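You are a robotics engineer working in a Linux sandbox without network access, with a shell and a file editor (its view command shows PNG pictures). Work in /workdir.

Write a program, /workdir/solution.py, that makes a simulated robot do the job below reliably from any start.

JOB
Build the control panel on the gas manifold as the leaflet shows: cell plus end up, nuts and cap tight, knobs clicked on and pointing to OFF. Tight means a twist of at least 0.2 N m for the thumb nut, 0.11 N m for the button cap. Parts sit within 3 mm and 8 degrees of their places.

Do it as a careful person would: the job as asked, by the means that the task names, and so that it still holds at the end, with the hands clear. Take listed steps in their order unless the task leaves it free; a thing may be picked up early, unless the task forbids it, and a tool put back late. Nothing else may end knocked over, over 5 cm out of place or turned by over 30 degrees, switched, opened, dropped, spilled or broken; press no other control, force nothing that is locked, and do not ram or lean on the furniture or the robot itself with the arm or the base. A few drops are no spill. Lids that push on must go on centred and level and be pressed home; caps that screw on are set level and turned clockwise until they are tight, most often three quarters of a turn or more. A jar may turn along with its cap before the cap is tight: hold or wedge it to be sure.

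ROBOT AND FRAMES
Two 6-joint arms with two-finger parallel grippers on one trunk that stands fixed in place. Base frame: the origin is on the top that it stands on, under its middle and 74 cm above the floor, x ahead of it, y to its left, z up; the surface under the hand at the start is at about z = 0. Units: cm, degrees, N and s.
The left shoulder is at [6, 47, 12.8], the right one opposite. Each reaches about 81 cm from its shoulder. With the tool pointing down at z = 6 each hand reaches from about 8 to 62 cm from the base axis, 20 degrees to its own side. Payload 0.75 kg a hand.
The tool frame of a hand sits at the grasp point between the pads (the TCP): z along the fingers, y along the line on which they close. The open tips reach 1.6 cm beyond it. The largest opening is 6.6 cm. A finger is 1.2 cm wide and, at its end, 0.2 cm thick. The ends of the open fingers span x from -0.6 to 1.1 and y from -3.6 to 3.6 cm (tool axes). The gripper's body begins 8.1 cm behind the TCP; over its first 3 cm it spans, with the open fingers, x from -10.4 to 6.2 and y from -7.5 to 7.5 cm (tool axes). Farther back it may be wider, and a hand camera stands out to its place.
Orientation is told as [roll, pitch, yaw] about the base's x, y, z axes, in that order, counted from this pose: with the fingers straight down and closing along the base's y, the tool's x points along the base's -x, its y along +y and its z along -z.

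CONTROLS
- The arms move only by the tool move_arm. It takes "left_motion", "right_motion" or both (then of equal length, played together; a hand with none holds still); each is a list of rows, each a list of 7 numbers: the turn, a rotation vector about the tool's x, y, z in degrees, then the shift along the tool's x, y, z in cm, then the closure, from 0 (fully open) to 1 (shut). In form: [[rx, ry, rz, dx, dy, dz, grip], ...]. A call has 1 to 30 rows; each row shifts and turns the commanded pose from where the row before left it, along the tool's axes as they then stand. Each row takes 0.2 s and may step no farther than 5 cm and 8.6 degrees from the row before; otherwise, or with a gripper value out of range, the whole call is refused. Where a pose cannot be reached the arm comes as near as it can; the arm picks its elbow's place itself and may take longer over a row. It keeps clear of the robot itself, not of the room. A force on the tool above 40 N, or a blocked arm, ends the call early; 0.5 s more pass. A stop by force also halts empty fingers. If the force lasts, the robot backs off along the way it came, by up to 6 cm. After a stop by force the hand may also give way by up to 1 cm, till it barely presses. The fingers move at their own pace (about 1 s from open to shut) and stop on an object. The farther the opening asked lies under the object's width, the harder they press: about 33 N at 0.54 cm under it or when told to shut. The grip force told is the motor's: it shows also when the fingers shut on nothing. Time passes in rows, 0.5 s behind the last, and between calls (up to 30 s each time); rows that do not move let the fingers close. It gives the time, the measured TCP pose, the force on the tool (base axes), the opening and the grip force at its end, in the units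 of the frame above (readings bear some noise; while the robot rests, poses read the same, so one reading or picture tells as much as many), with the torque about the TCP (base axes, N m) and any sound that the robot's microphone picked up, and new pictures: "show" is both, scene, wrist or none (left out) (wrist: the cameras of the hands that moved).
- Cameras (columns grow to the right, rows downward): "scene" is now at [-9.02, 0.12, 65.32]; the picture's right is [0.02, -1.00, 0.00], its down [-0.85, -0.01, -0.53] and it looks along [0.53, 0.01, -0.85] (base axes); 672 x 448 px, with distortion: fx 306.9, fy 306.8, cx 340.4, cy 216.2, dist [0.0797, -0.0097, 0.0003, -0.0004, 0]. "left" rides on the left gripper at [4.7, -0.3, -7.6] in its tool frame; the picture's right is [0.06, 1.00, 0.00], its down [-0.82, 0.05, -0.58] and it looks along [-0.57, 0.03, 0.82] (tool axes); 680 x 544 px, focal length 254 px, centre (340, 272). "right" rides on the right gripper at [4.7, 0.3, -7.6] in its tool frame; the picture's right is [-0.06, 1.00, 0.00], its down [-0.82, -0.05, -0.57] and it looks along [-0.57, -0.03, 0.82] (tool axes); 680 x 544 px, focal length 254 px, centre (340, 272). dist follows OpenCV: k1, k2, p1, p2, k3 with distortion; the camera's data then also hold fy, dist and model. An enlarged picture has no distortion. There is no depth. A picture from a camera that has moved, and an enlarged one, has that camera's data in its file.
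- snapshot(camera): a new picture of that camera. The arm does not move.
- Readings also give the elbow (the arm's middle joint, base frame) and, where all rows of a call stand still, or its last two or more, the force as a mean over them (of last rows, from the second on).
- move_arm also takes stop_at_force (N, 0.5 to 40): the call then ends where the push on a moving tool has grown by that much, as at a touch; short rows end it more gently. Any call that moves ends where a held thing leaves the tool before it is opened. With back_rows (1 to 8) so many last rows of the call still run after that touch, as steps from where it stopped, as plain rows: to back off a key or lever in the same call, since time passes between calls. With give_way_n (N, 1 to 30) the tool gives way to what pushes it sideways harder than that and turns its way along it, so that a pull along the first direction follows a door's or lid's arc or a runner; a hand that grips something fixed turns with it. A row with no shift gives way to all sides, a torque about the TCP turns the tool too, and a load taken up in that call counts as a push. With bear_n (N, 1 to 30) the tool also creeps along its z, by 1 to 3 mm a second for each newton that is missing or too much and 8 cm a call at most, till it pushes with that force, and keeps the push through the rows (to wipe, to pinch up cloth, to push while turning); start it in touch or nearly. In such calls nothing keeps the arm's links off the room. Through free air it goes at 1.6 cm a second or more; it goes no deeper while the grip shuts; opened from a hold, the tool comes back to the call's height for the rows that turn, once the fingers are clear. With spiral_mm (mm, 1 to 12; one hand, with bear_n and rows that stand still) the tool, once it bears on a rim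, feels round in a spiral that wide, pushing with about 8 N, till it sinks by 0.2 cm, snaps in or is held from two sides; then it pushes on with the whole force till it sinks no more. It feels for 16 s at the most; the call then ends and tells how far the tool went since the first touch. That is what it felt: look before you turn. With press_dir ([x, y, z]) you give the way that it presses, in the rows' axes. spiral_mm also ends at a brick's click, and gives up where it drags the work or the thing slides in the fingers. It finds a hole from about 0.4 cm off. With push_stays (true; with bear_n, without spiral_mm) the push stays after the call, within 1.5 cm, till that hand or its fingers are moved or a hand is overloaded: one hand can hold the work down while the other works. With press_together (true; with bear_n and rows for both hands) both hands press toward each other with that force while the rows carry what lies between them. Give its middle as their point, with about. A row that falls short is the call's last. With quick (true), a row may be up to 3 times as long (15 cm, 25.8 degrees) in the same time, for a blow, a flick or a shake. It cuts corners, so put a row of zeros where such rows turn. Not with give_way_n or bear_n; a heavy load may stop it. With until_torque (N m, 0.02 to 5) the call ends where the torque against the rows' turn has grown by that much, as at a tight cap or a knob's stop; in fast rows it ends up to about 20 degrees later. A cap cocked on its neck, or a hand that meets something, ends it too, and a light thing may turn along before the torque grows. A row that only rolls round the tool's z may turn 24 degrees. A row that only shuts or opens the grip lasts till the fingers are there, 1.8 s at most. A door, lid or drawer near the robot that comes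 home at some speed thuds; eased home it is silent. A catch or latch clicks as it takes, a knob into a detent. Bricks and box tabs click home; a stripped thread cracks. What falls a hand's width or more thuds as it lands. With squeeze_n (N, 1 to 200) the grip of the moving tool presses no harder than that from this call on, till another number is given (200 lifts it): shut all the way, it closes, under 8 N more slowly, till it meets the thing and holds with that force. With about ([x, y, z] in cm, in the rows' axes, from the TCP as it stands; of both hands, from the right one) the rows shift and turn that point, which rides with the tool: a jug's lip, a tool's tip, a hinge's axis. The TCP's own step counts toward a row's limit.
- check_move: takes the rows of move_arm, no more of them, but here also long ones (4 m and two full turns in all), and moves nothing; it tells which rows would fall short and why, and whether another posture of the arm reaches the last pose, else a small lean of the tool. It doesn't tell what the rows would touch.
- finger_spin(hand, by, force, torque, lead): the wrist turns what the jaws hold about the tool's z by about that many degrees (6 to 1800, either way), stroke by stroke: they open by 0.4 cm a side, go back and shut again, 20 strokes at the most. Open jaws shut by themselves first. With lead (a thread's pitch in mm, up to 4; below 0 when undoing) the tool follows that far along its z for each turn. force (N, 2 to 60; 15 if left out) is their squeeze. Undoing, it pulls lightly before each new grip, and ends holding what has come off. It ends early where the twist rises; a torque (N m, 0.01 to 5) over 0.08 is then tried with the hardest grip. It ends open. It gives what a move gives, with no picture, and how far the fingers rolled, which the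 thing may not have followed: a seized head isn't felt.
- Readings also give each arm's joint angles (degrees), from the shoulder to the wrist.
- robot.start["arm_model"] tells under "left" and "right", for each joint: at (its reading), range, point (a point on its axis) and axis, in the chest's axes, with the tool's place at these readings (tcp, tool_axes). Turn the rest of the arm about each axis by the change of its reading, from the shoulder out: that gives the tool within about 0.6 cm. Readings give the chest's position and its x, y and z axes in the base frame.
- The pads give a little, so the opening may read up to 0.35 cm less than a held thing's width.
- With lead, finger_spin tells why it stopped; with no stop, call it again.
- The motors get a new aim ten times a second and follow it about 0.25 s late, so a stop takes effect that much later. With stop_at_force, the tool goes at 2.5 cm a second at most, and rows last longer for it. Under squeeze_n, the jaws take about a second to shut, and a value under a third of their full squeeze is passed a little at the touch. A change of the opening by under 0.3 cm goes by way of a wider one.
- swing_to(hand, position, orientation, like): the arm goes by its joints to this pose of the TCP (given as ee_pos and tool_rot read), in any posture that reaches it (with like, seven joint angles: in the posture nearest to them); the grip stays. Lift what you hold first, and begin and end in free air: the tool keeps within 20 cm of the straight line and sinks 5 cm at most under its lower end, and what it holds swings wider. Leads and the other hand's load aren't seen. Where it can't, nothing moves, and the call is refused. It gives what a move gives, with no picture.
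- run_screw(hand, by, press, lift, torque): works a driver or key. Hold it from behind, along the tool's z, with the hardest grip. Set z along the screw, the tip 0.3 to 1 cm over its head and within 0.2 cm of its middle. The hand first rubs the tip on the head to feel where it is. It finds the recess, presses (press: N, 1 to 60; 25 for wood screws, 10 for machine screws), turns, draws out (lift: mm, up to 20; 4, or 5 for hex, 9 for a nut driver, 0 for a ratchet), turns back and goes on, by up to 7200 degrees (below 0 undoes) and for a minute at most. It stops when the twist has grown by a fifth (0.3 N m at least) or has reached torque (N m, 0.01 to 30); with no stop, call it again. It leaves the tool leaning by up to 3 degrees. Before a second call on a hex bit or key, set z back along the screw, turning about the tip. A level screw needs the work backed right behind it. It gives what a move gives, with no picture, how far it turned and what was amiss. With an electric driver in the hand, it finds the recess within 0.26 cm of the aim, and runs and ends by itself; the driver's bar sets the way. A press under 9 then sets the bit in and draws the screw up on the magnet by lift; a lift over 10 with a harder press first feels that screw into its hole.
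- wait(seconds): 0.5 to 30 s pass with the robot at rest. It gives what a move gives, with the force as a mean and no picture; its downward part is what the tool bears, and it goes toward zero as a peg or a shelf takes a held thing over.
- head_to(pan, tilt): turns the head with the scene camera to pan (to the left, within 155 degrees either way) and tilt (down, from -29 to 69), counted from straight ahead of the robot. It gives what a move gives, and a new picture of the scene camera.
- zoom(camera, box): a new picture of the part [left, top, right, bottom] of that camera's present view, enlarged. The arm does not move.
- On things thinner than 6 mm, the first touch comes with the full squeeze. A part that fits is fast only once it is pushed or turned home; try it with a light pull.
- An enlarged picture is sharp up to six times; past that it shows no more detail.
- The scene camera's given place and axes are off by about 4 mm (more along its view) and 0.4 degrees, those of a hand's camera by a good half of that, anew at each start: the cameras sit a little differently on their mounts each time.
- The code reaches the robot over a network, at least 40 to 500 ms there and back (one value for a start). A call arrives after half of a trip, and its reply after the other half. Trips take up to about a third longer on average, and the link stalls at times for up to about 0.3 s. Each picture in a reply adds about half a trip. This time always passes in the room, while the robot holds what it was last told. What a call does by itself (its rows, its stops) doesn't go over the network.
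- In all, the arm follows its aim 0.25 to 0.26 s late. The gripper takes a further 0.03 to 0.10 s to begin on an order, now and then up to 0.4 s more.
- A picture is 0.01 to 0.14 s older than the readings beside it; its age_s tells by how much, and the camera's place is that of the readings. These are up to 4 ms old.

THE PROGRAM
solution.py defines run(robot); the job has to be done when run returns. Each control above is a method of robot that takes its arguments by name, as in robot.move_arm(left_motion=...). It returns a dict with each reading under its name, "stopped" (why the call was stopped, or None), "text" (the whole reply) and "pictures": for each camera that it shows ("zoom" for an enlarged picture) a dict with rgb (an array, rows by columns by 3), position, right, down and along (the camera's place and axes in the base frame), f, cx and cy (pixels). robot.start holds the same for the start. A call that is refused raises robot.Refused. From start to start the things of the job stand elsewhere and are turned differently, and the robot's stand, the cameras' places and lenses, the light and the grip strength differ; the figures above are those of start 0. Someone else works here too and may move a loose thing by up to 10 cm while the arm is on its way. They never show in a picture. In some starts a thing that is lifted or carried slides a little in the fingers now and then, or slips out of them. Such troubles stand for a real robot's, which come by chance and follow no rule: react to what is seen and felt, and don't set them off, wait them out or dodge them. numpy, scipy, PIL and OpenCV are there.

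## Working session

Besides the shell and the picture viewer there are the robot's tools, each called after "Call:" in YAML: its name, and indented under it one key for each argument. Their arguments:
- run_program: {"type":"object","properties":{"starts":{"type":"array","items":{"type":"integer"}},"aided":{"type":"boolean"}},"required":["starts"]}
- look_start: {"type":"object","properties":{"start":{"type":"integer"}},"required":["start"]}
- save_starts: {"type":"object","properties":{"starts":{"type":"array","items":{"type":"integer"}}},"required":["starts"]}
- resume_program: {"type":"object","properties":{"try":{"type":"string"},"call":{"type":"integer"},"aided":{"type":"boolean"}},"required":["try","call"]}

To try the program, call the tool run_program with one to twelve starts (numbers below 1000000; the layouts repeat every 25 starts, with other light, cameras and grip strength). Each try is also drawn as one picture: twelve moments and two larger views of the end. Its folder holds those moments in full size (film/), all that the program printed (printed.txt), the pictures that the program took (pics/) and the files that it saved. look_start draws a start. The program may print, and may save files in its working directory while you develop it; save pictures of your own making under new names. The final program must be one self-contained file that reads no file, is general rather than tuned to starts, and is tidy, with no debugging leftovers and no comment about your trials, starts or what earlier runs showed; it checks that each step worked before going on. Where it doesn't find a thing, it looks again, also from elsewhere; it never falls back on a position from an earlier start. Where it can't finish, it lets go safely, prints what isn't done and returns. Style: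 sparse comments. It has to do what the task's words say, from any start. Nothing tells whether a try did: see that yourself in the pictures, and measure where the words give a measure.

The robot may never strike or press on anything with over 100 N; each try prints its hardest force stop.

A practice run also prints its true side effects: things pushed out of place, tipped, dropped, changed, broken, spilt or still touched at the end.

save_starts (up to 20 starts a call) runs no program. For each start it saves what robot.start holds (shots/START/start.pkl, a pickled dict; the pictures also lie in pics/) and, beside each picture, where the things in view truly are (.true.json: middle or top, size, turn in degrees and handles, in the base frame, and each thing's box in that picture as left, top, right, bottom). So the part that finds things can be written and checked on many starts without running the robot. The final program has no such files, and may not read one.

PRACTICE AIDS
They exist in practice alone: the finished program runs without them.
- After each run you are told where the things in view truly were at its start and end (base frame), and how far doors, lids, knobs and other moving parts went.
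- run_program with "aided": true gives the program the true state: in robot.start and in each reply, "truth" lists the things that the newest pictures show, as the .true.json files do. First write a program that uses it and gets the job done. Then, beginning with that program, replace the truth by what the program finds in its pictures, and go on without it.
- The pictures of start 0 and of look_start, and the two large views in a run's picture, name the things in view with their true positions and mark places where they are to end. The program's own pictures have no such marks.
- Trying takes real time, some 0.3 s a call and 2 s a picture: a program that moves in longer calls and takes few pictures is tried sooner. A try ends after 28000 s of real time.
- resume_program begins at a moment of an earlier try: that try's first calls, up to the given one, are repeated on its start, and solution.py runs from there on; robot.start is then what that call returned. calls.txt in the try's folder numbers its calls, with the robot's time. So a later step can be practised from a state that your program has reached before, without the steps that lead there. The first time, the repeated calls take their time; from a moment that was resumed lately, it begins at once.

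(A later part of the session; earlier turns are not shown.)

```bash
cd /workdir/dev; cat p90_bench.py
```

```text
# ---------------------------------------------------------------- the bench

FURNITURE = ((LEAFLET, (15.5, 2), (5, 8, 9)), (CARTON, (24, -44), (6, 8, 12)),
             (BOARD, (-8.3, -30.7), (5, 5, 6)), (BLOCK, (10, -27.5), (5, 5, 6)))
CALIBRATION_LOOKS = ((12, 0, 10), (14, -50, 0), (10, 45, 20), (6, 90, 25), (12, 90, 0), (14, 135, 0), (12, 180, 10))
COUNTS = {VALVE: 4, FASCIA: 1, NUT: 2, RING: 4, KNOB: 4, CELL: 1, CAP: 1}
IN_HAND = [0.25, 0.05, 0.2, 1.5, 5, 4]


class Bench:
    """What stands where, and the ways to look at it, take it and put it down."""

    def __init__(self, robot):
        self.robot = robot
        self.arms = [Arm(robot, 'left'), Arm(robot, 'right')]
        self.first = robot.start['pictures']['scene']
        self.mat = mat_colour(self.first)
        self.scene_error, self.manifold = np.eye(4), np.eye(4)
        self.furniture, self.loose, self.fitted, self.misjudged, self.vain_hunts = [], [], [], [], []
        self.ground, self.taken_from, self.last_spot = Terrain([(STAND, np.eye(4))]), None, None

    def assembly(self):
        return Shape(MANIFOLD, *[(thing.kind.shape, thing.T) for thing in self.fitted])

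    def terrain(self, without=None):
        items = [(thing.kind.shape, thing.T) for thing in self.loose if thing is not without]
        return Terrain(items + [(thing.kind.shape, self.manifold @ thing.T) for thing in self.fitted], self.ground)

    def over_manifold(self, point, margin):
        return bool((np.abs(apply(inv(self.manifold), point)[:2]) < np.array([3.3, 20.7]) + margin).all())

    def lacking(self, kind):
        return COUNTS[kind] - sum(thing.kind is kind for thing in self.loose + self.fitted)

    def travel(self, arm, goal, speed=18.0):
        """Goes up, across and down, as low as is safe."""
        if not arm.aim_known:
            arm.set_aim()
        terrain, start = self.terrain(), arm.tool
        points = finger_points(round(max(arm.width, OPEN * (1 - arm.closure)), 1))
        if arm.load:
            points = np.r_[points, apply(arm.load.T, arm.load.kind.shape.cloud(0.6))]
        lowest = min(apply(T, points)[:, 2].min() - T[2, 3] for T in (start, goal))
        levels = max(start[2, 3], goal[2, 3], 6 - lowest) + np.array([0, 1, 2, 3.5, 5, 7, 10, -4, -8, -12, 14, 19])
        y = SHOULDER_Y[arm.side]
        vias = ([], [pose((24, y / 2, 0), goal[:3, :3])], [pose((28, y / 4, 0), T[:3, :3]) for T in (start, goal)])
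        for (above, margin), level, via in itertools.product(((2.5, 0.8), (1.5, 0.8), (1, 0.2)), levels, vias):
            way = [arm.raised(T, max(0, level - T[2, 3])) for T in (start, *via, goal)]
            if not all(arm.reaches(T) for T in way[1:]):
                continue
            poses = np.array([forward(arm.side, q) for A, B in zip(way, way[1:]) for q in arm.straight(A, B, 0.8)])
            if terrain.room(poses, points, above).min() >= margin and terrain.room(poses, PALM.cloud(2.0), above).min() > margin:
                first, last = (arm.raised(T, np.clip(level - T[2, 3], 0, 4)) for T in (start, goal))
                bends = [[T] * int(norm(T[:2, 3] - U[:2, 3]) > 0.2) for T, U in ((first, way[0]), (last, way[-1]))]
                return arm.move(*bends[0], *way, *bends[1], goal, speed=speed)
        raise Trouble('there is no free way')

    def park(self, arm):
        goal = pose((27, SHOULDER_Y[arm.side], 24), tool_axes(0))
        if norm(arm.tool[:3, 3] - goal[:3, 3]) > 3:
            self.travel(arm, goal)

    def use(self, arm):
        for other in self.arms:
            if other is not arm:
                self.park(other)
        return arm

    # ------------------------------------------------------------ looking

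    def scene_view(self, around=None, size=0.0):
        """A picture from the head, enlarged to about `size` cm around a point if one is given."""
        if around is None:
            picture = self.robot.snapshot(camera='scene')['pictures']['scene']
        else:
            picture = enlarge(self.robot, 'scene', self.first, apply(inv(camera_of(self.first)), around), size)
        view = View(picture, self.scene_error @ camera_of(picture))
        view.mat = self.mat
        return view

    def scene_tiles(self):
        for arm in self.arms:
            self.park(arm)
        tiles = [self.scene_view((x, y, 0), size) for x, size in ((50, 48), (18, 40)) for y in (29, -29)]
        for view in tiles:
            view.add_cover([(STAND, np.eye(4)), (self.assembly(), self.manifold)] + self.furniture)
        return tiles

    def hand_view(self, arm, around=None, size=0.0, without=None, panel=True):
        view = arm.shoot(around, size)
        view.add_cover([(thing.kind.shape, thing.T) for thing in self.loose if thing is not without]
                       + self.furniture + [(self.assembly(), self.manifold)] * panel)
        return view

    def overviews(self, point):
        yield self.scene_view()
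        yield self.scene_view(point, 50)
        for arm, yaw in zip(self.arms, (-45, 45)):
            self.travel(self.use(arm), arm.looking_at(point, yaw, 15, 34))
            yield arm.shoot()

    def set_up(self):
        """Finds the manifold and the furniture, and calibrates both arms on the manifold."""
        for arm in self.arms:
            self.park(arm)
        whole, middle = self.scene_view(), flat_pose(36, 0)
        fits = (find_fixed(view, MANIFOLD, middle, (14, 14, 12)) for view in self.overviews(middle[:3, 3]))
        guess = next((fit.T for fit in fits if fit.share > 0.7), None)
        if guess is None:
            raise Trouble('the manifold is not to be seen')
        self.furniture = [(shape, find_fixed(whole, shape, guess @ flat_pose(*near), spans).T) for shape, near, spans in FURNITURE]
        self.ground = Terrain([(STAND, np.eye(4)), (MANIFOLD, guess), (WALL, guess)] + self.furniture)
        calibration = Calibration(self.arms, guess)
        for arm, s in zip(self.arms, (1, -1)):
            fingers_seen = False
            for y, yaw, lean in CALIBRATION_LOOKS:
                if not fingers_seen:
                    fingers_seen = calibration.see_fingers(arm, arm.shoot(apply(arm.tool, Z), 8))
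                point = apply(calibration.manifold, (0, s * y, 3))
                goal = arm.looking_at(point, -s * yaw, lean, 22)
                if arm.reaches(goal, 3):
                    self.travel(self.use(arm), goal)
                    calibration.see_manifold(arm, arm.shoot(point, 30), MANIFOLD)
            self.note('calibrated', None, None, arm.side, fingers_seen, calibration.count(arm), arm.offsets)
            if calibration.count(arm) < 3:
                raise Trouble(f'the {arm.side} arm could not be calibrated')
        self.manifold = calibration.manifold
        self.scene_error = self.manifold @ inv(find_fixed(whole, MANIFOLD, self.manifold, (2, 2, 3)).T)
        self.furniture = [(shape, self.scene_error @ T) for shape, T in self.furniture]
        self.ground = Terrain([(STAND, np.eye(4)), (MANIFOLD, self.manifold), (WALL, self.manifold)] + self.furniture)

    def survey(self):
        """Finds the loose parts from the head; those that it misses stay where they were last seen."""
        tiles, before = self.scene_tiles(), self.loose
        self.loose = [thing for thing in before if thing.studied]
        if self.lacking(FASCIA):
            self.admit([find_fascia(self.scene_view(), tiles)], 1.1)
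        for view in tiles:
            view.add_cover([(thing.kind.shape, thing.T) for thing in self.loose])
        parts = find_parts(tiles, [kind for kind in COUNTS if kind is not FASCIA])
        self.admit([thing for thing in parts if self.ground.height[self.ground.cells(thing.middle)] < 0.5], 1.1)
        self.admit([Thing(thing.kind, thing.T, 1.0) for thing in before], 0)

    def admit(self, things, least):
        for thing in things:
            others = self.loose + [other for other in self.misjudged if other.kind is thing.kind]
            if thing.score > least and self.lacking(thing.kind) > 0 and all(norm(thing.middle - other.middle) > 2 for other in others):
                self.loose.append(thing)

    def look_round(self, point, distance, count):
        """Brings a hand in turn to poses that look at the point from well apart, and yields its arm."""
        terrain, assembly = self.terrain(), self.assembly()
        near = apply(inv(self.manifold), grid(pose(point + Z), [1, 1, 1, 0, 0, 0], [1] * 6)[:, :3, 3])
        options = []
        for arm in self.arms:
            goals = np.array([arm.looking_at(point, yaw, lean, d) for yaw in range(0, 360, 20)
                              for lean in (0, 12, 24) for d in (distance, distance + 5)])
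            eyes = (goals @ arm.mount)[:, :3, 3]
            free = (terrain.room(goals, finger_points(OPEN), 2) > 1) & (terrain.room(goals, PALM.cloud(2.0), 2.5) > 1)
            hidden = np.array([assembly.hides(near, eye).mean() for eye in apply(inv(self.manifold), eyes)])
            costs = np.where(free, strain(arm.side, goals) + 8 * hidden + 0.2 * norm(eyes - point, axis=1), np.inf)
            options.append((np.isfinite(costs).sum(), arm, goals, costs, unit(eyes - point)))
        _, arm, goals, costs, sights = max(options, key=lambda option: option[0])
        for _ in range(count):
            best = costs.argmin()
            if np.isfinite(costs[best]):
                arm.closure = 0.0
                self.travel(self.use(arm), goals[best])
                yield arm
                costs += 8 * np.exp(-(norm(sights - sights[best], axis=1) / 0.6) ** 2)

    def locate(self, kind, point):
        """Studies a spot from several sides, and gives the part that lies there, if any."""
        size = 2 * kind.radius + 11
        views = [self.hand_view(arm, point, size) for arm in self.look_round(point, max(20, size / 1.7), 3)]
        if not views:
            return None
        places = [self.manifold @ T for step in STEPS if step.kind is kind for T in step.places]
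        thing = find_anyhow(views, kind, point, [T for T in places if norm((T[:3, 3] - point)[:2]) < 4.5])
        for view in views:
            self.note('locate', view, [(kind.shape, thing.T)], kind.name, round(thing.score, 2), thing.middle, thing.T[2, :3], round(thing.floor, 2))
        known = [other.middle for other in self.loose] + [apply(self.manifold, other.middle) for other in self.fitted if other.kind is kind]
        if thing.score < 1.1 or any(norm(thing.middle - middle) < 0.9 for middle in known):
            return None
        self.loose.append(thing)
        return thing

    def leads(self, kind):
        """Spots where a lost part may lie, the likeliest first."""
        terrain = self.terrain()

        def spots(view):
            return [terrain.hit(view.eye, view.ray(uv)) for uv in patches(view, kind)] if kind is not FASCIA else []

        def spots_near(point):
            return [spot for arm in self.look_round(np.array(point), 27, 1) for spot in spots(self.hand_view(arm))]

        if self.last_spot is not None:
            yield from sorted(spots_near(self.last_spot), key=lambda spot: norm(spot - self.last_spot))[:2]
            yield self.last_spot
        for view in self.scene_tiles():
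            view.add_cover([(thing.kind.shape, thing.T) for thing in self.loose])
            yield from spots(view)
        for side in (1, -1):
            for x, y in ((45, 10), (25, 10), (25, 32), (50, 30), (45, 52)):
                yield from spots_near((x, side * y, 0.0))
        yield from apply(self.manifold, [(0, y, 4) for y in np.linspace(-17, 17, 6)])

    def hunt(self, kind):
        tried = []
        for spot in self.leads(kind):
            if all(norm(spot[:2] - other[:2]) > 3 for other in tried):
                tried.append(spot)
                if self.locate(kind, spot) and self.lacking(kind) <= 0:
                    return
        self.misjudged.clear()
        self.vain_hunts.append(kind)

    def look_again(self, arm, thing, afresh=False):
        """Corrects a loose part's pose and tells whether it is there; afresh, it may rest in any way near its place."""
        kind, span = thing.kind, 1.5 if afresh else 0.4
        view = self.hand_view(arm, thing.middle, 2 * (kind.radius + span) + 2, thing)
        guesses = [thing.T]
        if afresh and kind is FASCIA:
            guesses += [thing.T @ flat_pose(0, y, 0, yaw) for y in range(-9, 10, 3) for yaw in (0, 180)]
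        elif afresh and not thing.studied:
            guesses += resting_poses(kind, *thing.middle[:2])
        found = identify(view, kind, guesses, span, [1, 1, 0.3, 0.01, 0.01, 10])
        self.note('look', view, [(kind.shape, found.T)], kind.name, round(found.score, 2), gap(found.T, thing.T))
        if found.score + 0.2 * (not found.upright) < (1.2 if afresh and not thing.studied else 0.95):
            return False
        if not (kind.turns and (kind is not KNOB or found.upright)) and angle_between(thing.T[:3, 2], found.T[:3, 2]) < 30:
            found.T[:3, :3] = swing(thing.T[:3, 2], found.T[:3, 2]) @ thing.T[:3, :3]
        thing.T = found.T
        return True

    def look_in_hand(self, arm, needed=True):
        """Corrects the held part's pose in the tool's frame."""
        load, kind = arm.load, arm.load.kind
        view = arm.shoot(apply(arm.tool, load.middle), 2 * kind.radius + 5)
        view.add_cover([(self.assembly(), self.manifold)])
        view = view.seen_from(view.tool)
        fit = settle(view, kind, load.T, IN_HAND, 0.35)
        if fit.share < 0.75:
            pads = pose(1.2 * Z)
            tilted = [pads @ pose(R=turn(a * Y)) @ inv(pads) @ load.T for a in np.linspace(-1, 1, 19) * min(72, 120 / kind.radius)]
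            starts = [search(view, kind.shape, grid(T, [1, 0, 1, 0, 0, 0], [0.1] * 6), 8, kind.radius / 12)[0] for T in tilted]
            fit = max([fit] + [settle(view, kind, T, IN_HAND, 0.25) for T in starts],
                      key=lambda f: f.share + agreement(view, kind, f.T) + 0.08 * (f is fit))
        self.note('hand', view, [(kind.shape, fit.T)], round(fit.share, 2), gap(fit.T, load.T), arm.width)
        if fit.share > 0.5:
            load.T = fit.T
        elif needed:
            raise Trouble(f'the {kind.name} does not sit well in the hand')

    # ------------------------------------------------------------ taking and putting down

    def give_up_on(self, thing, reason):
        self.loose.remove(thing)
        self.misjudged.append(thing)
        self.last_spot = thing.middle
        raise Trouble(reason)

    def grip(self, arm, thing, grasp):
        """Takes hold of the part. Gives False if it lies otherwise than was planned for."""
        planned, name = thing.T @ grasp.T, thing.kind.name
        arm.closure = 1 - grasp.opening / OPEN
        self.travel(arm, arm.raised(planned, 6.5))
        if not self.look_again(arm, thing, afresh=True):
            self.give_up_on(thing, f'the {name} is not where it was')
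        change = gap(thing.T @ grasp.T, planned)
        if norm(change[:3]) > 1.2 or norm(change[3:]) > 12:
            return False
        arm.move(arm.raised(thing.T @ grasp.T, 5), arm.raised(thing.T @ grasp.T, 2.2), speed=8, stop_at_force=16)
        if not self.look_again(arm, thing):
            self.give_up_on(thing, f'the {name} is not where it was')
        goal = thing.T @ grasp.T
        arm.move(goal, speed=4, stop_at_force=14)
        arm.trim(goal, 1.3 * Z)
        for _ in range(6):
            if arm.miss(goal, 1.3 * Z)[2] < -0.2 and arm.force[2] < 6:
                arm.creep(-0.15 * Z, arm.miss(goal, 1.3 * Z), 1.3 * Z)
        arm.set_width(0)
        self.note('grip', None, None, inv(goal)[:3, :3] @ arm.miss(goal, 1.3 * Z)[:3], arm.width, arm.reply[arm.side + '_gripper_force'], arm.force)
        if grasp.makeshift and 0.4 < arm.width < grasp.opening - 0.4:
            grasp = Grasp(grasp.T, arm.width + 0.12, True)
        if not arm.holds(grasp):
            self.give_up_on(thing, f'the grip missed the {name}')
        held = inv(arm.tool) @ thing.T
        arm.load = Thing(thing.kind, shifted(held, -apply(held @ grasp.T, 1.2 * Z)[1] * Y))
        arm.grasp, self.taken_from = grasp, thing
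        self.loose.remove(thing)
        return True

    def costs_for_load(self, arm, poses, lean_cost):
        """What it costs the hand to bring the held part to each of the poses."""
        grasp, terrain = arm.grasp, self.terrain()
        slid = gap(arm.load.T, inv(grasp.T))
        if norm(slid[:3]) > 0.6 or norm(slid[3:]) > 7:
            grasp = Grasp(inv(arm.load.T), grasp.width)
        return np.array([grasp_costs(terrain, T, [grasp], lean_cost)[self.arms.index(arm), 0] for T in poses])

    def lower(self, arm, place, steer_to, floor, force):
        """Lowers the held part in steps till it bears, strays or is `floor` over the place."""
        first = gap(place, arm.tool @ arm.load.T)
        for _ in range(40):
            miss = gap(place, arm.tool @ arm.load.T)
            if -miss[2] < floor or arm.force[2] > force or norm((miss - first)[:2]) > 0.7:
                break
            steer = 0.7 * miss * (1, 1, 0, 0, 0, 1) * (-miss[2] > steer_to and arm.force[2] < 3)
            arm.creep(-0.25 * Z, steer, arm.load.T[:3, 3])
        self.note('lowered', None, None, -miss, arm.force, _)

    def let_go(self, arm):
        arm.relax()
        arm.set_width(arm.grasp.opening)
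        arm.load = None
        arm.move(arm.raised(arm.tool, 4), speed=6)

    def set_down(self, arm, stop=None):
        """Puts the held part on the table: at the stop, or else where that is easiest."""
        load, taken = arm.load, self.taken_from
        if stop is None or not np.isfinite(self.costs_for_load(arm, [stop], 0.5)[0]):
            stops = [taken.T] * int(taken.floor < 0.6 or load.kind is FASCIA)
            stops += table_poses(self.terrain(), taken, STOPS) if load.kind is not FASCIA else []
            ways = np.array([norm(T[:2, 3] - arm.tool[:2, 3]) for T in stops])
            stop = stops[(self.costs_for_load(arm, stops, 0.5) + 0.03 * ways).argmin()]
        self.travel(arm, arm.raised(stop @ inv(load.T), 1.5), speed=14)
        self.look_in_hand(arm, needed=False)
        goal = shifted(stop @ inv(load.T), 0.7 * Z)
        arm.move(goal, speed=4)
        arm.trim(goal, load.T[:3, 3], side=0.4, height=0.4, tilt=1.0, spin=3)
        self.lower(arm, stop, np.inf, -0.9, 4.5)
        thing = Thing(load.kind, pose((*(arm.tool @ load.T)[:2, 3], stop[2, 3]), stop[:3, :3]), 9)
        self.loose.append(thing)
        self.let_go(arm)
        if not self.look_again(arm, thing, afresh=True):
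            self.give_up_on(thing, f'the {load.kind.name} did not stay where it was put')

    def free_hand(self, arm):
        """Puts down what the hand still holds, and lifts it clear."""
        if arm.load and arm.holds(arm.grasp):
            try:
                arm.move(arm.raised(arm.tool, 2), speed=5)
                self.set_down(arm)
            except (Trouble, self.robot.Refused) as trouble:
                self.note('TROUBLE setting down', None, None, trouble)
                if arm.load:
                    self.touch_down(arm)
        arm.load = None
        arm.set_width(min(OPEN, arm.width + 1.2))
        arm.follow(arm.path([arm.raised(arm.tool, 4)], 5))

    def touch_down(self, arm):
        """Lowers the held part onto whatever is under it."""
        height = Thing(arm.load.kind, arm.tool @ arm.load.T).floor
        arm.follow(arm.path([shifted(arm.tool, -height * Z)], 2.5), stop_at_force=10)
```

```bash
cd /workdir/dev; cat p95_job.py
```

```text
# ---------------------------------------------------------------- the job

TRIES_PER_PART = 9


class Job(Bench):
    def __init__(self, robot):
        super().__init__(robot)
        self.tries, self.picks, self.handled, self.finished = 0, [], None, None

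    def open_places(self, step):
        return [T for T in step.places
                if not any(thing.kind is step.kind and norm(thing.T[:3, 3] - T[:3, 3]) < 1 for thing in self.fitted)]

    def sites(self, step):
        """The step's open places, turned in all the ways that the part may sit."""
        return np.array([T @ flat_pose(0, 0, 0, yaw) for T in self.open_places(step)
                         for yaw in range(0, 1 if step.kind.turns else 360, 30)])

    def goals(self, step):
        return shifted(self.manifold, max(0, step.floor) * Z) @ self.sites(step)

    def site_under(self, step, T, height):
        """The open place that a part at T sits on, at most so high over it, or None."""
        for site in self.open_places(step):
            local = inv(self.manifold @ site) @ T
            tilt = norm(turn_of(local)) if step.kind.turns else angle_between(local[:3, 2], Z)
            if norm(local[:2, 3]) < 0.3 and local[2, 3] < height and tilt < 8:
                return site
        return None

    def in_the_way(self, thing):
        """Whether the part lies on the manifold, or the finished panel would leave no good way to take it."""
        if thing.kind is FASCIA or thing.score >= 9 or not self.over_manifold(thing.middle, 8):
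            return False
        return self.over_manifold(thing.middle, 0) or grasp_costs(self.finished, thing.T, grasps_for(thing, False), 0.5).min() > 4

    def next_leg(self, step):
        """The part to move next and the way: first any that is in the way, last any that hems in the one needed."""
        urgent = sorted(filter(self.in_the_way, self.loose), key=lambda thing: (thing.floor < 0.6, thing.kind is not step.kind))
        needed = sorted((thing for thing in self.loose if thing.kind is step.kind), key=lambda thing: -thing.score)
        hemming = [thing for thing in self.loose if any(0 < norm(thing.middle - other.middle) < 7 for other in needed)]
        for thing in urgent + needed + hemming:
            own = next(other for other in STEPS if other.kind is thing.kind)
            direct = own is step and (thing.upright or thing.kind is not KNOB)
            if self.open_places(own) and (direct or thing.kind is not FASCIA):
                leg = plan(self.terrain(thing), thing, self.goals(own), own.lean_cost, self.picks, direct)
                if leg:
                    return thing, leg
        for thing in needed:
            if not thing.studied:
                self.give_up_on(thing, f'the {step.kind.name} cannot be taken as it seems to lie')
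        raise Trouble(f'no {step.kind.name} ' + ('can be taken' if needed else 'is in sight'))

    def sight_site(self, arm, site, kind, T):
        """A view of a place on the manifold, with a part at T in or over it, and the fit of that place."""
        guess = self.manifold @ site
        view = self.hand_view(arm, apply(guess, Z), max(12, 3 * kind.radius), panel=False)
        cover, view.cover = view.cover, view.cover + [(kind.shape, T)]
        shape, scale = Shape((self.assembly(), inv(site))), view.scale_at(guess[:3, 3])
        start = search(view, shape, grid(guess, [0.35, 0.35, 0, 0, 0, 0], [0.05] * 6), 3, 0.15)[0]
        fit = refine([view], shape, start, [0.2, 0.2, 0.1, 0.3, 0.3, 0.4], max(3, 0.12 * scale), 0.12, guess)
        self.note('site', view, [(shape, fit.T)], round(fit.share, 2), gap(fit.T, guess))
        view.cover = cover + [(shape, fit.T)]
        return view, fit

    def line_up(self, arm, step, site):
        """Brings the held part close over its place, and gives the place as seen."""
        load = arm.load
        tool = self.manifold @ site @ inv(load.T)
        aside = -8 * self.manifold[:3, 0] if load.kind is FASCIA else -(load.kind.radius + 0.8) * unit(tool[:3, 0] * (1, 1, 0))
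        clear = self.assembly().cloud(0.6)[:, 2].max() + 2.2 - site[2, 3]
        self.travel(arm, arm.raised(shifted(tool, aside), clear), speed=14)
        self.look_in_hand(arm)
        _, seen = self.sight_site(arm, site, load.kind, arm.tool @ load.T)
        if seen.share < 0.4:
            raise Trouble('the manifold does not look as it should')
        goal = arm.raised(seen.T @ inv(load.T), clear)
        arm.move(goal, speed=5)
        arm.trim(goal, load.T[:3, 3], side=0.3, height=1.2, tilt=3, spin=0.6 if load.kind is FASCIA else 3)
        arm.move(shifted(seen.T @ inv(load.T), step.hover * Z), speed=4, stop_at_force=16)
        self.look_in_hand(arm)
        goal = shifted(seen.T @ inv(load.T), step.hover * Z)
        self.note('hover', None, None, arm.miss(goal, load.T[:3, 3]), arm.force)
        arm.trim(goal, load.T[:3, 3], side=0.1, height=0.45, spin=0.2 if load.kind is FASCIA else 1.0)
        return seen.T

    def height_over(self, arm, seen):
        """The held part's height over its place; infinite if it is off to the side or askew."""
        self.look_in_hand(arm, needed=False)
        miss = gap(arm.tool @ arm.load.T, seen)
        return miss[2] if norm(miss[:2]) < 0.5 and norm(miss[3:5]) < 12 else np.inf

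    def press_home(self, arm, step, seen):
        """Lowers the held part into its place, and tells whether it went in."""
        arm.heard.clear()
        self.lower(arm, seen, step.entry, step.floor, step.push)
        height = self.height_over(arm, seen)
        if step.kind is KNOB and not arm.clicked and height < np.inf:
            self.lower(arm, seen, np.inf, step.floor, 19)
            height = self.height_over(arm, seen)
        elif step.kind not in (KNOB, CELL) and step.home < height < np.inf:
            arm.feel_for_hole(step.push, 3)
            self.lower(arm, seen, np.inf, step.floor, step.push)
            height = self.height_over(arm, seen)
        self.note('inserted', None, None, step.kind.name, gap(arm.tool @ arm.load.T, seen), arm.heard)
        arm.relax()
        self.note('relaxed', None, None, round(height, 2), gap(arm.tool @ arm.load.T, seen), arm.force)
        return arm.clicked or not arm.popped and max(height, gap(arm.tool @ arm.load.T, seen)[2] - 0.5) < step.home

    def insert(self, arm, step):
        """Puts the held part into the open place that suits the hand best; gives that place, and the same as seen."""
        goals = self.goals(step)
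        costs = self.costs_for_load(arm, goals, min(step.lean_cost, 20))
        for thing in self.loose:
            costs[norm(goals[:, :2, 3] - thing.middle[:2], axis=1) < 3] = np.inf
        if step.thread:
            costs += arm.joints_for(goals @ inv(arm.load.T))[:, 5] / 150
        if not np.isfinite(costs.min()):
            raise Trouble(f'the {step.kind.name} cannot be put in as it is held')
        site = self.sites(step)[costs.argmin()]
        for _ in range(3):
            seen = self.line_up(arm, step, site)
            if step.thread and angle_between(arm.load.T[:3, 2], -Z) > 6:
                raise Trouble(f'the {step.kind.name} has slid in the hand')
            if self.press_home(arm, step, seen):
                return site, seen
            arm.move(arm.raised(arm.tool, step.hover + 0.3 - gap(arm.tool @ arm.load.T, seen)[2]), speed=3)
        raise Trouble(f'the {step.kind.name} does not go in')

    def tighten(self, arm, step, seen):
        """Screws the held part down stroke by stroke, and tightens it with the hardest grip."""
        torque, strokes = step.thread
        arm.load = None
        for stroke in range(2 * strokes):
            resists = arm.roll(150 - arm.aim[5], 15, until_torque=0.12) or arm.twist > 0.16 or stroke >= strokes
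            self.note('stroke', None, None, stroke, round(arm.q[5]), round(arm.twist, 2), bool(resists), apply(arm.tool, Z) - seen[:3, 3], arm.width)
            arm.set_width(arm.grasp.width + 0.9)
            arm.roll((-60 if resists else -150) - arm.aim[5], 23)
            upright = swing(arm.tool[:3, 2], -seen[:3, 2]) @ arm.tool[:3, :3]
            arm.trim(pose(apply(seen, (arm.grasp.T[2, 3] + 0.2) * Z), upright), Z, side=0.1, tilt=1.5, spin=10)
            arm.set_width(0, 200 if resists else 15)
            if not arm.holds(arm.grasp):
                break
            if resists and self.wrench(arm, torque):
                return
        raise Trouble(f'the {step.kind.name} does not get tight')

    def wrench(self, arm, torque):
        """Turns on in small steps, and tells whether the twist was borne; the wrist's friction shows in the readings."""
        borne, last = 0.0, 0.0
        for angle in range(0, 75, 3):
            arm.roll(3, 4)
            borne, last = max(borne, min(last, arm.twist)), arm.twist
            if borne > torque + 0.22 or angle > 20 and borne < 0.12:
                break
        self.note('wrench', None, None, angle + 3, round(borne, 2), arm.heard)
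        return borne > torque + 0.13

    def seen_in_place(self, arm, kind, site):
        view, seen = self.sight_site(arm, site, kind, self.manifold @ site)
        fits = [settle(view, kind, shifted(seen.T, h * Z), [0.1, 0.1, 0.4, 1, 1, 5 * kind.turns], 0.25) for h in (0, 0.4)]
        fit = max(fits, key=lambda f: f.share)
        miss = gap(fit.T, seen.T)
        self.note('fitted', view, [(kind.shape, fit.T)], kind.name, round(fit.share, 2), miss)
        return fit.share > 0.55 and norm(miss[:2]) < 0.3 and miss[2] < (0.7 if arm.clicked or kind in (NUT, CAP) else 0.4) and norm(miss[3:]) < 7

    def check_fitted(self, arm, step, site):
        """Makes sure that the part sits in its place: from where the hand is, or else from other sides."""
        self.last_spot = apply(self.manifold @ site, step.kind.middle)
        if arm.popped:
            raise Trouble(f'the {step.kind.name} has come unclicked')
        arms = itertools.chain([arm], self.look_round(self.last_spot, max(17, 1.2 * step.kind.radius), 2))
        if not any(self.seen_in_place(arm, step.kind, site) for arm in arms):
            raise Trouble(f'the {step.kind.name} is not in its place')
        self.fitted.append(Thing(step.kind, site))

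    def advance(self, step):
        """Takes a part one leg on its way."""
        self.last_spot = None
        for thing in self.loose if step.kind is not KNOB and not step.thread else ():
            site = self.site_under(step, thing.T, 0.3) if thing.kind is step.kind else None
            if site is not None:
                self.loose.remove(thing)
                return self.fitted.append(Thing(step.kind, site))
        thing, leg = self.next_leg(step)
        arm = self.use(self.arms[leg.hand])
        self.note('PLAN', None, None, thing.kind.name, arm.side, thing.middle, round(thing.T[2, 2], 1), '->', None if leg.stop is None else (leg.stop[:3, 3], round(leg.stop[2, 2], 1)), 'cost %.1f' % leg.cost, 'width', leg.grasp.width, 'lean %.0f' % angle_between((thing.T @ leg.grasp.T)[:3, 2], -Z))
        thing.score += 1
        self.handled = thing.kind
        self.picks.append((leg.hand, thing.T @ leg.grasp.T))
        if not self.grip(arm, thing, leg.grasp):
            return self.picks.pop()
        site = self.site_under(step, thing.T, step.entry - 0.3) if thing.kind is step.kind else None
        if site is not None:
            seen = pose((*thing.T[:2, 3], site[2, 3]), swing(thing.T[:3, 2], Z) @ thing.T[:3, :3])
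        if site is None or not self.press_home(arm, step, seen):
            arm.move(arm.raised(arm.tool, 2.0), speed=6)
            self.look_in_hand(arm)
            if leg.stop is not None:
                return self.set_down(arm, leg.stop)
            site, seen = self.insert(arm, step)
        if step.thread:
            self.tighten(arm, step, seen)
        self.let_go(arm)
        self.check_fitted(arm, step, site)

    def get_ready(self):
        """Frees the hands and takes stock."""
        self.withdraw()
        if self.finished is None:
            self.set_up()
            parts = [(step.kind.shape, self.manifold @ T) for step in STEPS for T in step.places]
            self.finished = Terrain(parts, self.ground)
        if self.handled and self.lacking(self.handled) > 0 and self.last_spot is not None and self.over_manifold(self.last_spot, 2):
            self.locate(self.handled, self.last_spot)
        self.survey()
        for kind in COUNTS:
            if self.lacking(kind) > 0 and self.vain_hunts.count(kind) < 3:
                self.hunt(kind)

    def withdraw(self):
        for arm in sorted(self.arms, key=lambda arm: abs(arm.tool[1, 3] - SHOULDER_Y[arm.side]), reverse=True):
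            if arm.load or arm.tool[2, 3] < 20:
                self.last_spot = self.terrain().hit(apply(arm.tool, (0, 0, -8)), -Z) if self.last_spot is None else self.last_spot
                self.free_hand(arm)
            self.park(arm)

    def build(self, ready=False):
        for step in STEPS:
            self.tries = 0
            while left := len(self.open_places(step)):
                if self.tries >= TRIES_PER_PART + 2 * (step is STEPS[0]):
                    return
                try:
                    if not ready:
                        self.get_ready()
                    ready = True
                    self.advance(step)
                except (Trouble, self.robot.Refused) as trouble:
                    print(f'Setback: {trouble}.')
                    self.note('TROUBLE', None, None, trouble)
                    ready = False
                self.tries += 1
                if len(self.open_places(step)) < left:
                    self.tries, self.picks = 0, []

    def finish(self):
        for _ in range(3):
            try:
                self.withdraw()
                break
            except (Trouble, self.robot.Refused) as trouble:
                print(f'Setback while withdrawing: {trouble}.')
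        left = [f'{len(self.open_places(step))} x {step.kind.name}' for step in STEPS if self.open_places(step)]
        print('Not fitted: ' + ', '.join(left) + '.' if left else 'The panel is built.')


def run(robot):
    job = Job(robot)
    job.build()
    job.finish()
```

```bash
cd /workdir/dev; cat p3_parts.py p8_plan.py
```

```text
# ---------------------------------------------------------------- the parts
# The manifold's frame lies on the mat under its middle, x to the rear (OFF), y to the gas inlet.

SEATS = (13.6, 6.8, 0.0, -6.8)
STUDS = (18.65, -18.65)
TUBE = -13.33
PLATE_TOP, RAIL_TOP, POST_TOP, TUBE_TOP, STUD_TOP = 0.8, 2.96, 5.18, 6.52, 6.76


def manifold_shape():
    bodies = [box(-3.32, 3.32, -20.68, 20.68, 0, PLATE_TOP, bevel=0.1),
              box(-1.2, 1.2, -9.15, 16.0, PLATE_TOP, RAIL_TOP, bevel=0.06, foot=True),
              (Lathe([(1.075, 2.18), (1.075, TUBE_TOP)], bore=0.75, foot=False), flat_pose(0, TUBE)),
              (Lathe([(1.27, PLATE_TOP), (1.27, 2.18)]), flat_pose(0, TUBE))]
    for y in SEATS:
        bodies += [Mark((0, y, RAIL_TOP), 0.48),
                   box(-1.68, -1.37, y - 0.98, y + 0.98, PLATE_TOP, 4.15, bevel=0.05, foot=True),
                   box(1.62, 2.26, y + 0.61, y + 0.95, PLATE_TOP, 4.3, bevel=0.05),
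                   box(1.62, 2.26, y - 0.95, y - 0.61, PLATE_TOP, 4.3, bevel=0.05)]
    a = np.radians(np.arange(6) * 60)
    for y in STUDS:
        bodies += [Prism(np.c_[0.8 * np.cos(a), y + 0.8 * np.sin(a)], PLATE_TOP, POST_TOP, foot=True),
                   (Lathe([(0.29, POST_TOP), (0.29, STUD_TOP - 0.12), (0.2, STUD_TOP)], foot=False), flat_pose(0, y))]
    return Shape(*bodies)


MANIFOLD = manifold_shape()
FASCIA_TOP = 5.38
LEAFLET = Shape((box(0, 0.3, -21.2, 21.2, 0, 30, foot=True), pose(R=turn(30 * Y))))
CARTON = Shape(box(0, 10, -11, 11, 0, 12.2, foot=True))
WALL = Shape(box(37.5, 42, -80, 80, 69.8, 70))
BOARD = Shape(box(-6.5, 6.5, -6, 6, 0, 1.6), *[Mark((x, y, 1.6), 0.48) for x in (-3.6, 3.6) for y in (-3.25, 3.25)])
BLOCK = Shape(box(-2, 2, -2, 2, 0, 2.2, foot=True), Mark((0, 0, 2.2), 0.75))
STAND = Shape((Lathe([(5.6, 0), (5.6, 3)]), np.eye(4)), (Lathe([(3.0, 0), (3.0, 42)]), pose(R=turn(-6 * Y))),
              *[(Lathe(profile), flat_pose(6, y)) for y in (47, -47) for profile in ([(11.5, 0), (11.5, 2)], [(8, 0), (7.5, 15)])])


class Grip:
    """A way to hold a part: the point between the pads, their line (None: any across z), the width, the tips' depth.

    A makeshift grip serves only to move the part on the table.
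    """

    def __init__(self, centre, axis, width, depth, makeshift=False):
        self.centre, self.axis, self.width, self.depth, self.makeshift = centre, axis, width, depth, makeshift


class Kind:
    """A kind of part, upright on its frame's origin, with x along its nozzle or pointer."""

    def __init__(self, name, colour, body, trim, size, grips, rests, turns=False, ribs=0.0):
        self.name, self.colour, self.grips, self.turns, self.ribs = name, colour, grips, turns, ribs
        self.body, self.trim, self.shape = body, trim, Shape(body, trim)
        self.radius, self.height = size
        self.middle = self.height / 2 * Z
        self.rests = [np.eye(4)] + [self.laid(turn(vector)) for vector in rests]

    def laid(self, R):
        """The pose in which the part, turned by R, touches the table under its middle."""
        return pose(-R @ self.middle * (1, 1, 0) - Z * (self.shape.cloud(0.1) @ R[2]).min(), R)


VALVE_BRASS = Shape(box(-1.185, 1.185, -1.185, 1.185, 0.86, 3.03, bevel=0.15, foot=True),
                    Lathe([(0.32, 0), (0.445, 0.15), (0.445, 0.86)]), Lathe([(0.745, 3.03), (0.745, 3.67), (0.57, 3.85)]),
                    (Lathe([(0.49, 1.2), (0.49, 2.28), (0.27, 2.56)]), pose(1.9 * Z, turn(90 * Y))))
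VALVE = Kind('valve', 'brass', VALVE_BRASS, Shape(Lathe([(0.39, 3.85), (0.39, 5.17)], foot=False, flat=-0.2)), (2.6, 5.2),
             [Grip(2.0 * Z, Y, 2.4, 0.45), Grip(0.7 * X + 1.9 * Z, X, 3.8, 0.6), Grip(2.6 * Z, Z, 5.2, 0.45, True),
              Grip(4.5 * Z, None, 0.7, 0.45, True), Grip(3.45 * Z, None, 1.49, 0.3, True), Grip(0.3 * Z, None, 0.9, 0.45, True)],
             [-90 * Y, 90 * X, -90 * X], turns=True)
CHANNEL = Shape(box(-3, 3, -20.4, 20.4, 1.65, 1.8),
                *[Hull(list(itertools.product((2.85 * s, 2.98 * s), (-20.38, 20.38), (0.02, 1.7)))) for s in (1, -1)],
                *[Wire((3 * s, -20.4, 0), (3 * s, 20.4, 0), 0.4) for s in (1, -1)])
FASCIA = Kind('fascia', 'steel', CHANNEL,
              Shape(Mark((0, TUBE, 1.8), 1.16), *[Mark((0, y, 1.8), 0.82 if y in SEATS else 0.35) for y in SEATS + STUDS]),
              (20.6, 1.8), [Grip(y * Y + Z, X, 6.0, 0.4) for y in (0, -2, 2, -4, 4)], [], turns=True)
NUT = Kind('thumb nut', 'blue', Shape(Lathe([(1.27, 0.5), (1.27, 1.66)]), Lathe([(0.76, 0), (0.76, 0.5)])),
           Shape(Mark((0, 0, 1.66), 0.327), Mark((0, 0, 0), 0.327, facing=-1)), (1.3, 1.7),
           [Grip(1.1 * Z, None, 2.5, 0.7), Grip(1.1 * Z, None, 2.5, 0.0, True), Grip(0.83 * Z, Z, 1.66, 0.3, True)],
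           [180 * Y, 90 * Y], ribs=0.05)
RING = Kind('dial ring', 'steel',
            Shape(Lathe([(2.4, 0), (2.4, 0.24)], bore=2.3, rim=False), Lathe([(2.354, 0.24), (2.354, 1.18)], bore=2.055, foot=False)),
            Shape(Mark((0, 0, 0.2), 0.835), Mark((0, 0, 0), 0.835, facing=-1)), (2.4, 1.2),
            [Grip(0.65 * Z, None, 4.8, 0.3), Grip(0.6 * Z, None, 4.8, 0.0, True)], [180 * Y, 90 * Y])
KNOB = Kind('knob', 'black',
            Shape(Lathe([(1.89, 0), (1.89, 0.51), (1.8, 0.72)], creases=0), Lathe([(1.8, 0.72), (1.717, 2.47), (1.59, 2.6)], foot=False, creases=0)),
            Shape(Mark((0, 0, 2.6), outline=[(0.28, -0.148), (1.6, -0.148), (1.6, 0.148), (0.28, 0.148)])), (1.9, 2.6),
            [Grip(1.8 * Z, None, 3.5, 0.35), Grip(1.3 * Z, Z, 2.6, 0.3, True)], [180 * Y, 94 * Y], turns=True)
CELL = Kind('cell', 'brass', Shape(Lathe([(0.708, 0.28), (0.708, 3.74)], creases=1)),
            Shape(Lathe([(0.708, 3.74), (0.708, 4.62)], foot=False, creases=1), Lathe([(0.66, 4.62), (0.65, 4.83)], foot=False, creases=1),
                  Lathe([(0.257, 4.83), (0.257, 4.98)]), Hull(list(itertools.product((-0.45, 0.45), (-0.45, 0.45), (0, 0.3))))),
            (0.72, 5.0), [Grip(4.1 * Z, None, 1.42, 0.2), Grip(3.9 * Z, None, 1.42, 0.05), Grip(2.5 * Z, Z, 5.0, 0.3, True)], [90 * Y])
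CAP = Kind('button cap', 'red', Shape(Lathe([(1.58, 0), (1.58, 1.9), (1.43, 2.04)])), Shape(Lathe([(0.79, 2.04), (0.79, 2.31)])), (1.6, 2.35),
           [Grip(1.1 * Z, None, 3.15, 0.45), Grip(1.15 * Z, Z, 2.3, 0.3, True)], [180 * Y, 90 * Y], ribs=0.05)


class Thing:
    """A part and its pose; it is `studied` if that was found from several sides."""

    def __init__(self, kind, T, score=0.0, studied=False):
        self.kind, self.T, self.score, self.studied = kind, T, score, studied

    @property
    def middle(self):
        return apply(self.T, self.kind.middle)

    @property
    def floor(self):
        return apply(self.T, self.kind.shape.cloud(0.2))[:, 2].min()

    @property
    def upright(self):
        return bool(self.T[2, 2] > 0.85)


class Step:
    """A step of the leaflet.

    Heights count from the part's place: at `hover` it is still clear, at `entry` it meets its guides, under `home` it is in,
    and it is not lowered past `floor`. A thread is the twist asked for and the strokes that it takes.
    """

    def __init__(self, kind, places, hover, entry, home, push, lean_cost, floor=-0.5, thread=None):
        self.kind, self.places = kind, [flat_pose(0, y, z) for y, z in places]
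        self.hover, self.entry, self.home, self.floor = hover, entry, home, floor
        self.push, self.lean_cost, self.thread = push, lean_cost, thread


STEPS = (Step(VALVE, [(y, 2.1) for y in SEATS], 2.0, 1.2, 0.3, 10, 1.5),
         Step(FASCIA, [(0, FASCIA_TOP - FASCIA.height)], 2.7, 1.9, 0.3, 7, 4),
         Step(NUT, [(y, FASCIA_TOP) for y in STUDS], 2.2, 1.4, 0.9, 6, 1e4, thread=(0.2, 8)),
         Step(RING, [(y, FASCIA_TOP) for y in SEATS], 2.6, 0.7, 0.3, 6, 1.5),
         Step(KNOB, [(y, 5.98) for y in SEATS], 2.1, 1.35, 0.3, 12, 3),
         Step(CELL, [(TUBE, 2.2)], 5.1, 4.35, 1.7, 7, 20, floor=1.15),
         Step(CAP, [(TUBE, 5.65)], 2.2, 1.3, 0.75, 6, 1e4, thread=(0.11, 4)))


# ---------------------------------------------------------------- planning

STOPS = ((22, 0), (28, 22), (28, -22))


class Terrain:
    """The heights of all that stands on the table, widened by several margins."""

    CELL, CORNER, SIZE = 0.2, np.array([-20.0, -90.0]), np.array([560, 900])
    MARGINS = (0.2, 0.4, 0.8, 1.4)

    def __init__(self, items, base=None):
        self.height = np.zeros(self.SIZE, np.float32) if base is None else base.height.copy()
        for shape, T in items:
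            P = apply(T, shape.cloud(0.2))
            np.maximum.at(self.height, self.cells(P), P[:, 2])
        sizes = [2 * round(m / self.CELL) + 1 for m in self.MARGINS]
        self.maps = [cv2.dilate(self.height, cv2.getStructuringElement(cv2.MORPH_ELLIPSE, (k, k))) for k in sizes]

    def cells(self, P):
        ij = np.clip(((P[..., :2] - self.CORNER) / self.CELL).astype(int), 0, self.SIZE - 1)
        return ij[..., 0], ij[..., 1]

    def room(self, poses, points, above):
        """For each pose, the widest margin that keeps the points free, or zero."""
        found = []
        for chunk in np.array_split(poses, len(poses) // 500 + 1):
            P = apply_each(chunk, points)
            cells, z = self.cells(P), P[..., 2] - above
            found.append(np.max([m * (z >= H[cells]).all(1) for m, H in zip(self.MARGINS, self.maps)], 0))
        return np.concatenate(found)

    def hit(self, eye, ray):
        """Where a sight line comes close over something."""
        P = eye + np.outer(np.arange(8, 150, 0.3), ray)
        return P[np.argmax(P[:, 2] < self.maps[1][self.cells(P)] + 1)]

    def free_spot(self, near, radius):
        free = ndimage.distance_transform_edt(self.height < 0.1) * self.CELL
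        P = (np.moveaxis(np.indices(self.SIZE), 0, -1) + 0.5) * self.CELL + self.CORNER
        cost = norm(P - near, axis=-1) - 5 * np.minimum(free, radius) + 100 * (P[..., 0] < 8)
        return P.reshape(-1, 2)[cost.argmin()]


@functools.cache
def finger_points(width):
    z, x0, x1, y0, y1 = np.array(FINGER_LEVELS)[::-1].T
    points = []
    for level in (1.6, 1.2, 0.7, 0.1, -0.6, -1.3, -2.1, -2.9, -4, -5.2, -6.6):
        xs = np.linspace(np.interp(level, z, x0), np.interp(level, z, x1), 3 if level > 0 else 5)
        points += [(x, s * (width / 2 + np.interp(level, z, y)), level) for x in xs for y in (y0, y1) for s in (1, -1)]
    return np.array(points)


class Grasp:
    """The tool's pose in a part's frame, the width there and the opening on the way in."""

    def __init__(self, T, width, makeshift=False):
        self.T, self.width, self.makeshift = T, width, makeshift
        self.opening = min(OPEN, width + 1.3)


def grasps_for(thing, makeshifts):
    level = heading(thing.T[2]) if abs(thing.T[2, 2]) < 0.95 else 0
    offset = 0 if thing.kind in (NUT, CAP) else 0.15
    found = []
    for grip in thing.kind.grips:
        if grip.makeshift and not makeshifts:
            continue
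        lines = turn(np.outer(level + np.arange(0, 360, 15), Z)) @ Y if grip.axis is None else (grip.axis, -grip.axis)
        for y in lines:
            for z in turn(np.outer(np.arange(0, 360, 7.5), y)) @ (X if grip.axis is Z else -Z):
                x = np.cross(y, z)
                T = pose(grip.centre - (1.6 - grip.depth) * z - offset * x, np.c_[x, y, z])
                found.append(Grasp(T, grip.width, grip.makeshift))
    return found


def strain(side, tools):
    """How awkward each pose is for the arm, both as it is and lifted; infinite where it is out of reach."""
    total = 0
    for lift in (0, 4):
        q = inverse(side, shifted(tools, lift * Z))
        margin = np.minimum(q - LOWER, UPPER - q) - (2, 2, 3, 4, 4, 12)
        total = total + np.where(margin.min(-1) > 0, 0, np.inf) + 0.6 * (np.clip(1 - margin / 18, 0, 1) ** 2).sum(-1)
    nearest = norm(apply_each(tools, PALM.cloud(4.0))[..., :2] - shoulder(side)[:2], axis=-1).min(1)
    return total + 0.1 * (q[..., 5] / 100) ** 2 + 2 * np.clip((12 - nearest) / 3, 0, 1)


def grasp_costs(terrain, T, grasps, lean_cost):
    """The cost of each grasp on a part at T, for the left and the right hand."""
    tools = T @ np.array([g.T for g in grasps])
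    lean = np.degrees(np.arccos(np.clip(-tools[:, 2, 2], -1, 1)))
    costs = np.full((2, len(grasps)), np.inf)
    able = np.flatnonzero((lean < 58) & (np.abs(tools[:, 2, 1]) < 0.6))
    if len(able):
        costs[:, able] = [strain(side, tools[able]) for side in ('left', 'right')]
    costs += lean_cost * (lean / 30) ** 2 + 20 * tools[:, 2, 1] ** 2
    openings = np.array([g.opening for g in grasps])
    for opening in set(openings):
        able = np.flatnonzero(np.isfinite(costs).any(0) & (openings == opening))
        if len(able):
            room = terrain.room(tools[able], finger_points(opening), 0.15)
            palm = terrain.room(tools[able], PALM.cloud(2.0), 0.5)
            costs[:, able] += np.where((room > 0) & (palm > 0.5), 0.8 / room.clip(0.1) + 1.5 / palm.clip(0.1) - 1.6, np.inf)
    return costs


def table_poses(terrain, thing, places):
    """Poses for the part in free spots near the places: upright, as it lies, and on its side if it is upside down."""
    kind, rests = thing.kind, [np.eye(4)]
    if not thing.upright:
        rests.append(kind.laid(thing.T[:3, :3]))
    if thing.T[2, 2] < -0.3:
        rests += [kind.rests[-1] @ flat_pose(0, 0, 0, spin) for spin in range(0, 360, 90)]
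    spots = [terrain.free_spot(near, kind.radius + 5) for near in places]
    return [flat_pose(*spot, 0, yaw) @ rest for spot in spots for rest in rests for yaw in range(0, 360, 30)]


class Leg:
    """A leg of a part's way: which hand takes it how, and its stop on the table, or None if it goes to a goal."""

    def __init__(self, cost, hand, grasp, stop):
        self.cost, self.hand, self.grasp, self.stop = cost, hand, grasp, stop


def aversion(tools, vain_picks):
    """A cost, for either hand, on the tool poses that are like those tried in vain."""
    costs = np.zeros((2, len(tools)))
    for hand, T in vain_picks:
        alike = (tools[:, :3, :3] * T[:3, :3]).sum((1, 2)) > 2.6
        costs[hand] += (norm(tools[:, :3, 3] - T[:3, 3], axis=1) < 3) * (0.7 + 1.5 * alike)
    return costs


def plan(terrain, thing, goals, lean_cost, vain_picks, direct=True, makeshifts=False):
    """The first leg of the best way to one of the goals, by way of the table if need be; None if there is none."""
    grasps = grasps_for(thing, makeshifts)
    makeshift = np.array([grasp.makeshift for grasp in grasps])
    start = grasp_costs(terrain, shifted(thing.T, max(0, -thing.floor) * Z), grasps, 0.5) + 2 * makeshift
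    start += aversion(thing.T @ np.array([grasp.T for grasp in grasps]), vain_picks)
    options, detour = [], 5.0
    if np.isfinite(start).any():
        end = np.min([grasp_costs(terrain, T, grasps, lean_cost) for T in goals], 0) + np.where(makeshift, np.inf, 0)
        options = [(start + end, None)] * direct
        if (not direct or (start + end).min() > detour) and thing.kind is not FASCIA:
            stops = table_poses(terrain, thing, STOPS)
            costs = np.array([grasp_costs(terrain, T, grasps, 0.5) for T in stops])
            to_go = (costs + end).min((1, 2))
            for _ in range(2):
                onward = (costs + 2 * makeshift + (detour + to_go)[:, None, None]).min(0)
                to_go = np.minimum(to_go, (costs + onward).min((1, 2)))
            options += [(start + cost + detour + rest, T) for cost, rest, T in zip(costs, to_go, stops)]
    costs, stop = min(options, key=lambda option: option[0].min(), default=(start, None))
    if not np.isfinite(costs.min()):
        return None if makeshifts else plan(terrain, thing, goals, lean_cost, vain_picks, direct, True)
    hand, index = np.unravel_index(costs.argmin(), costs.shape)
    return Leg(costs.min(), hand, grasps[index], stop)
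```

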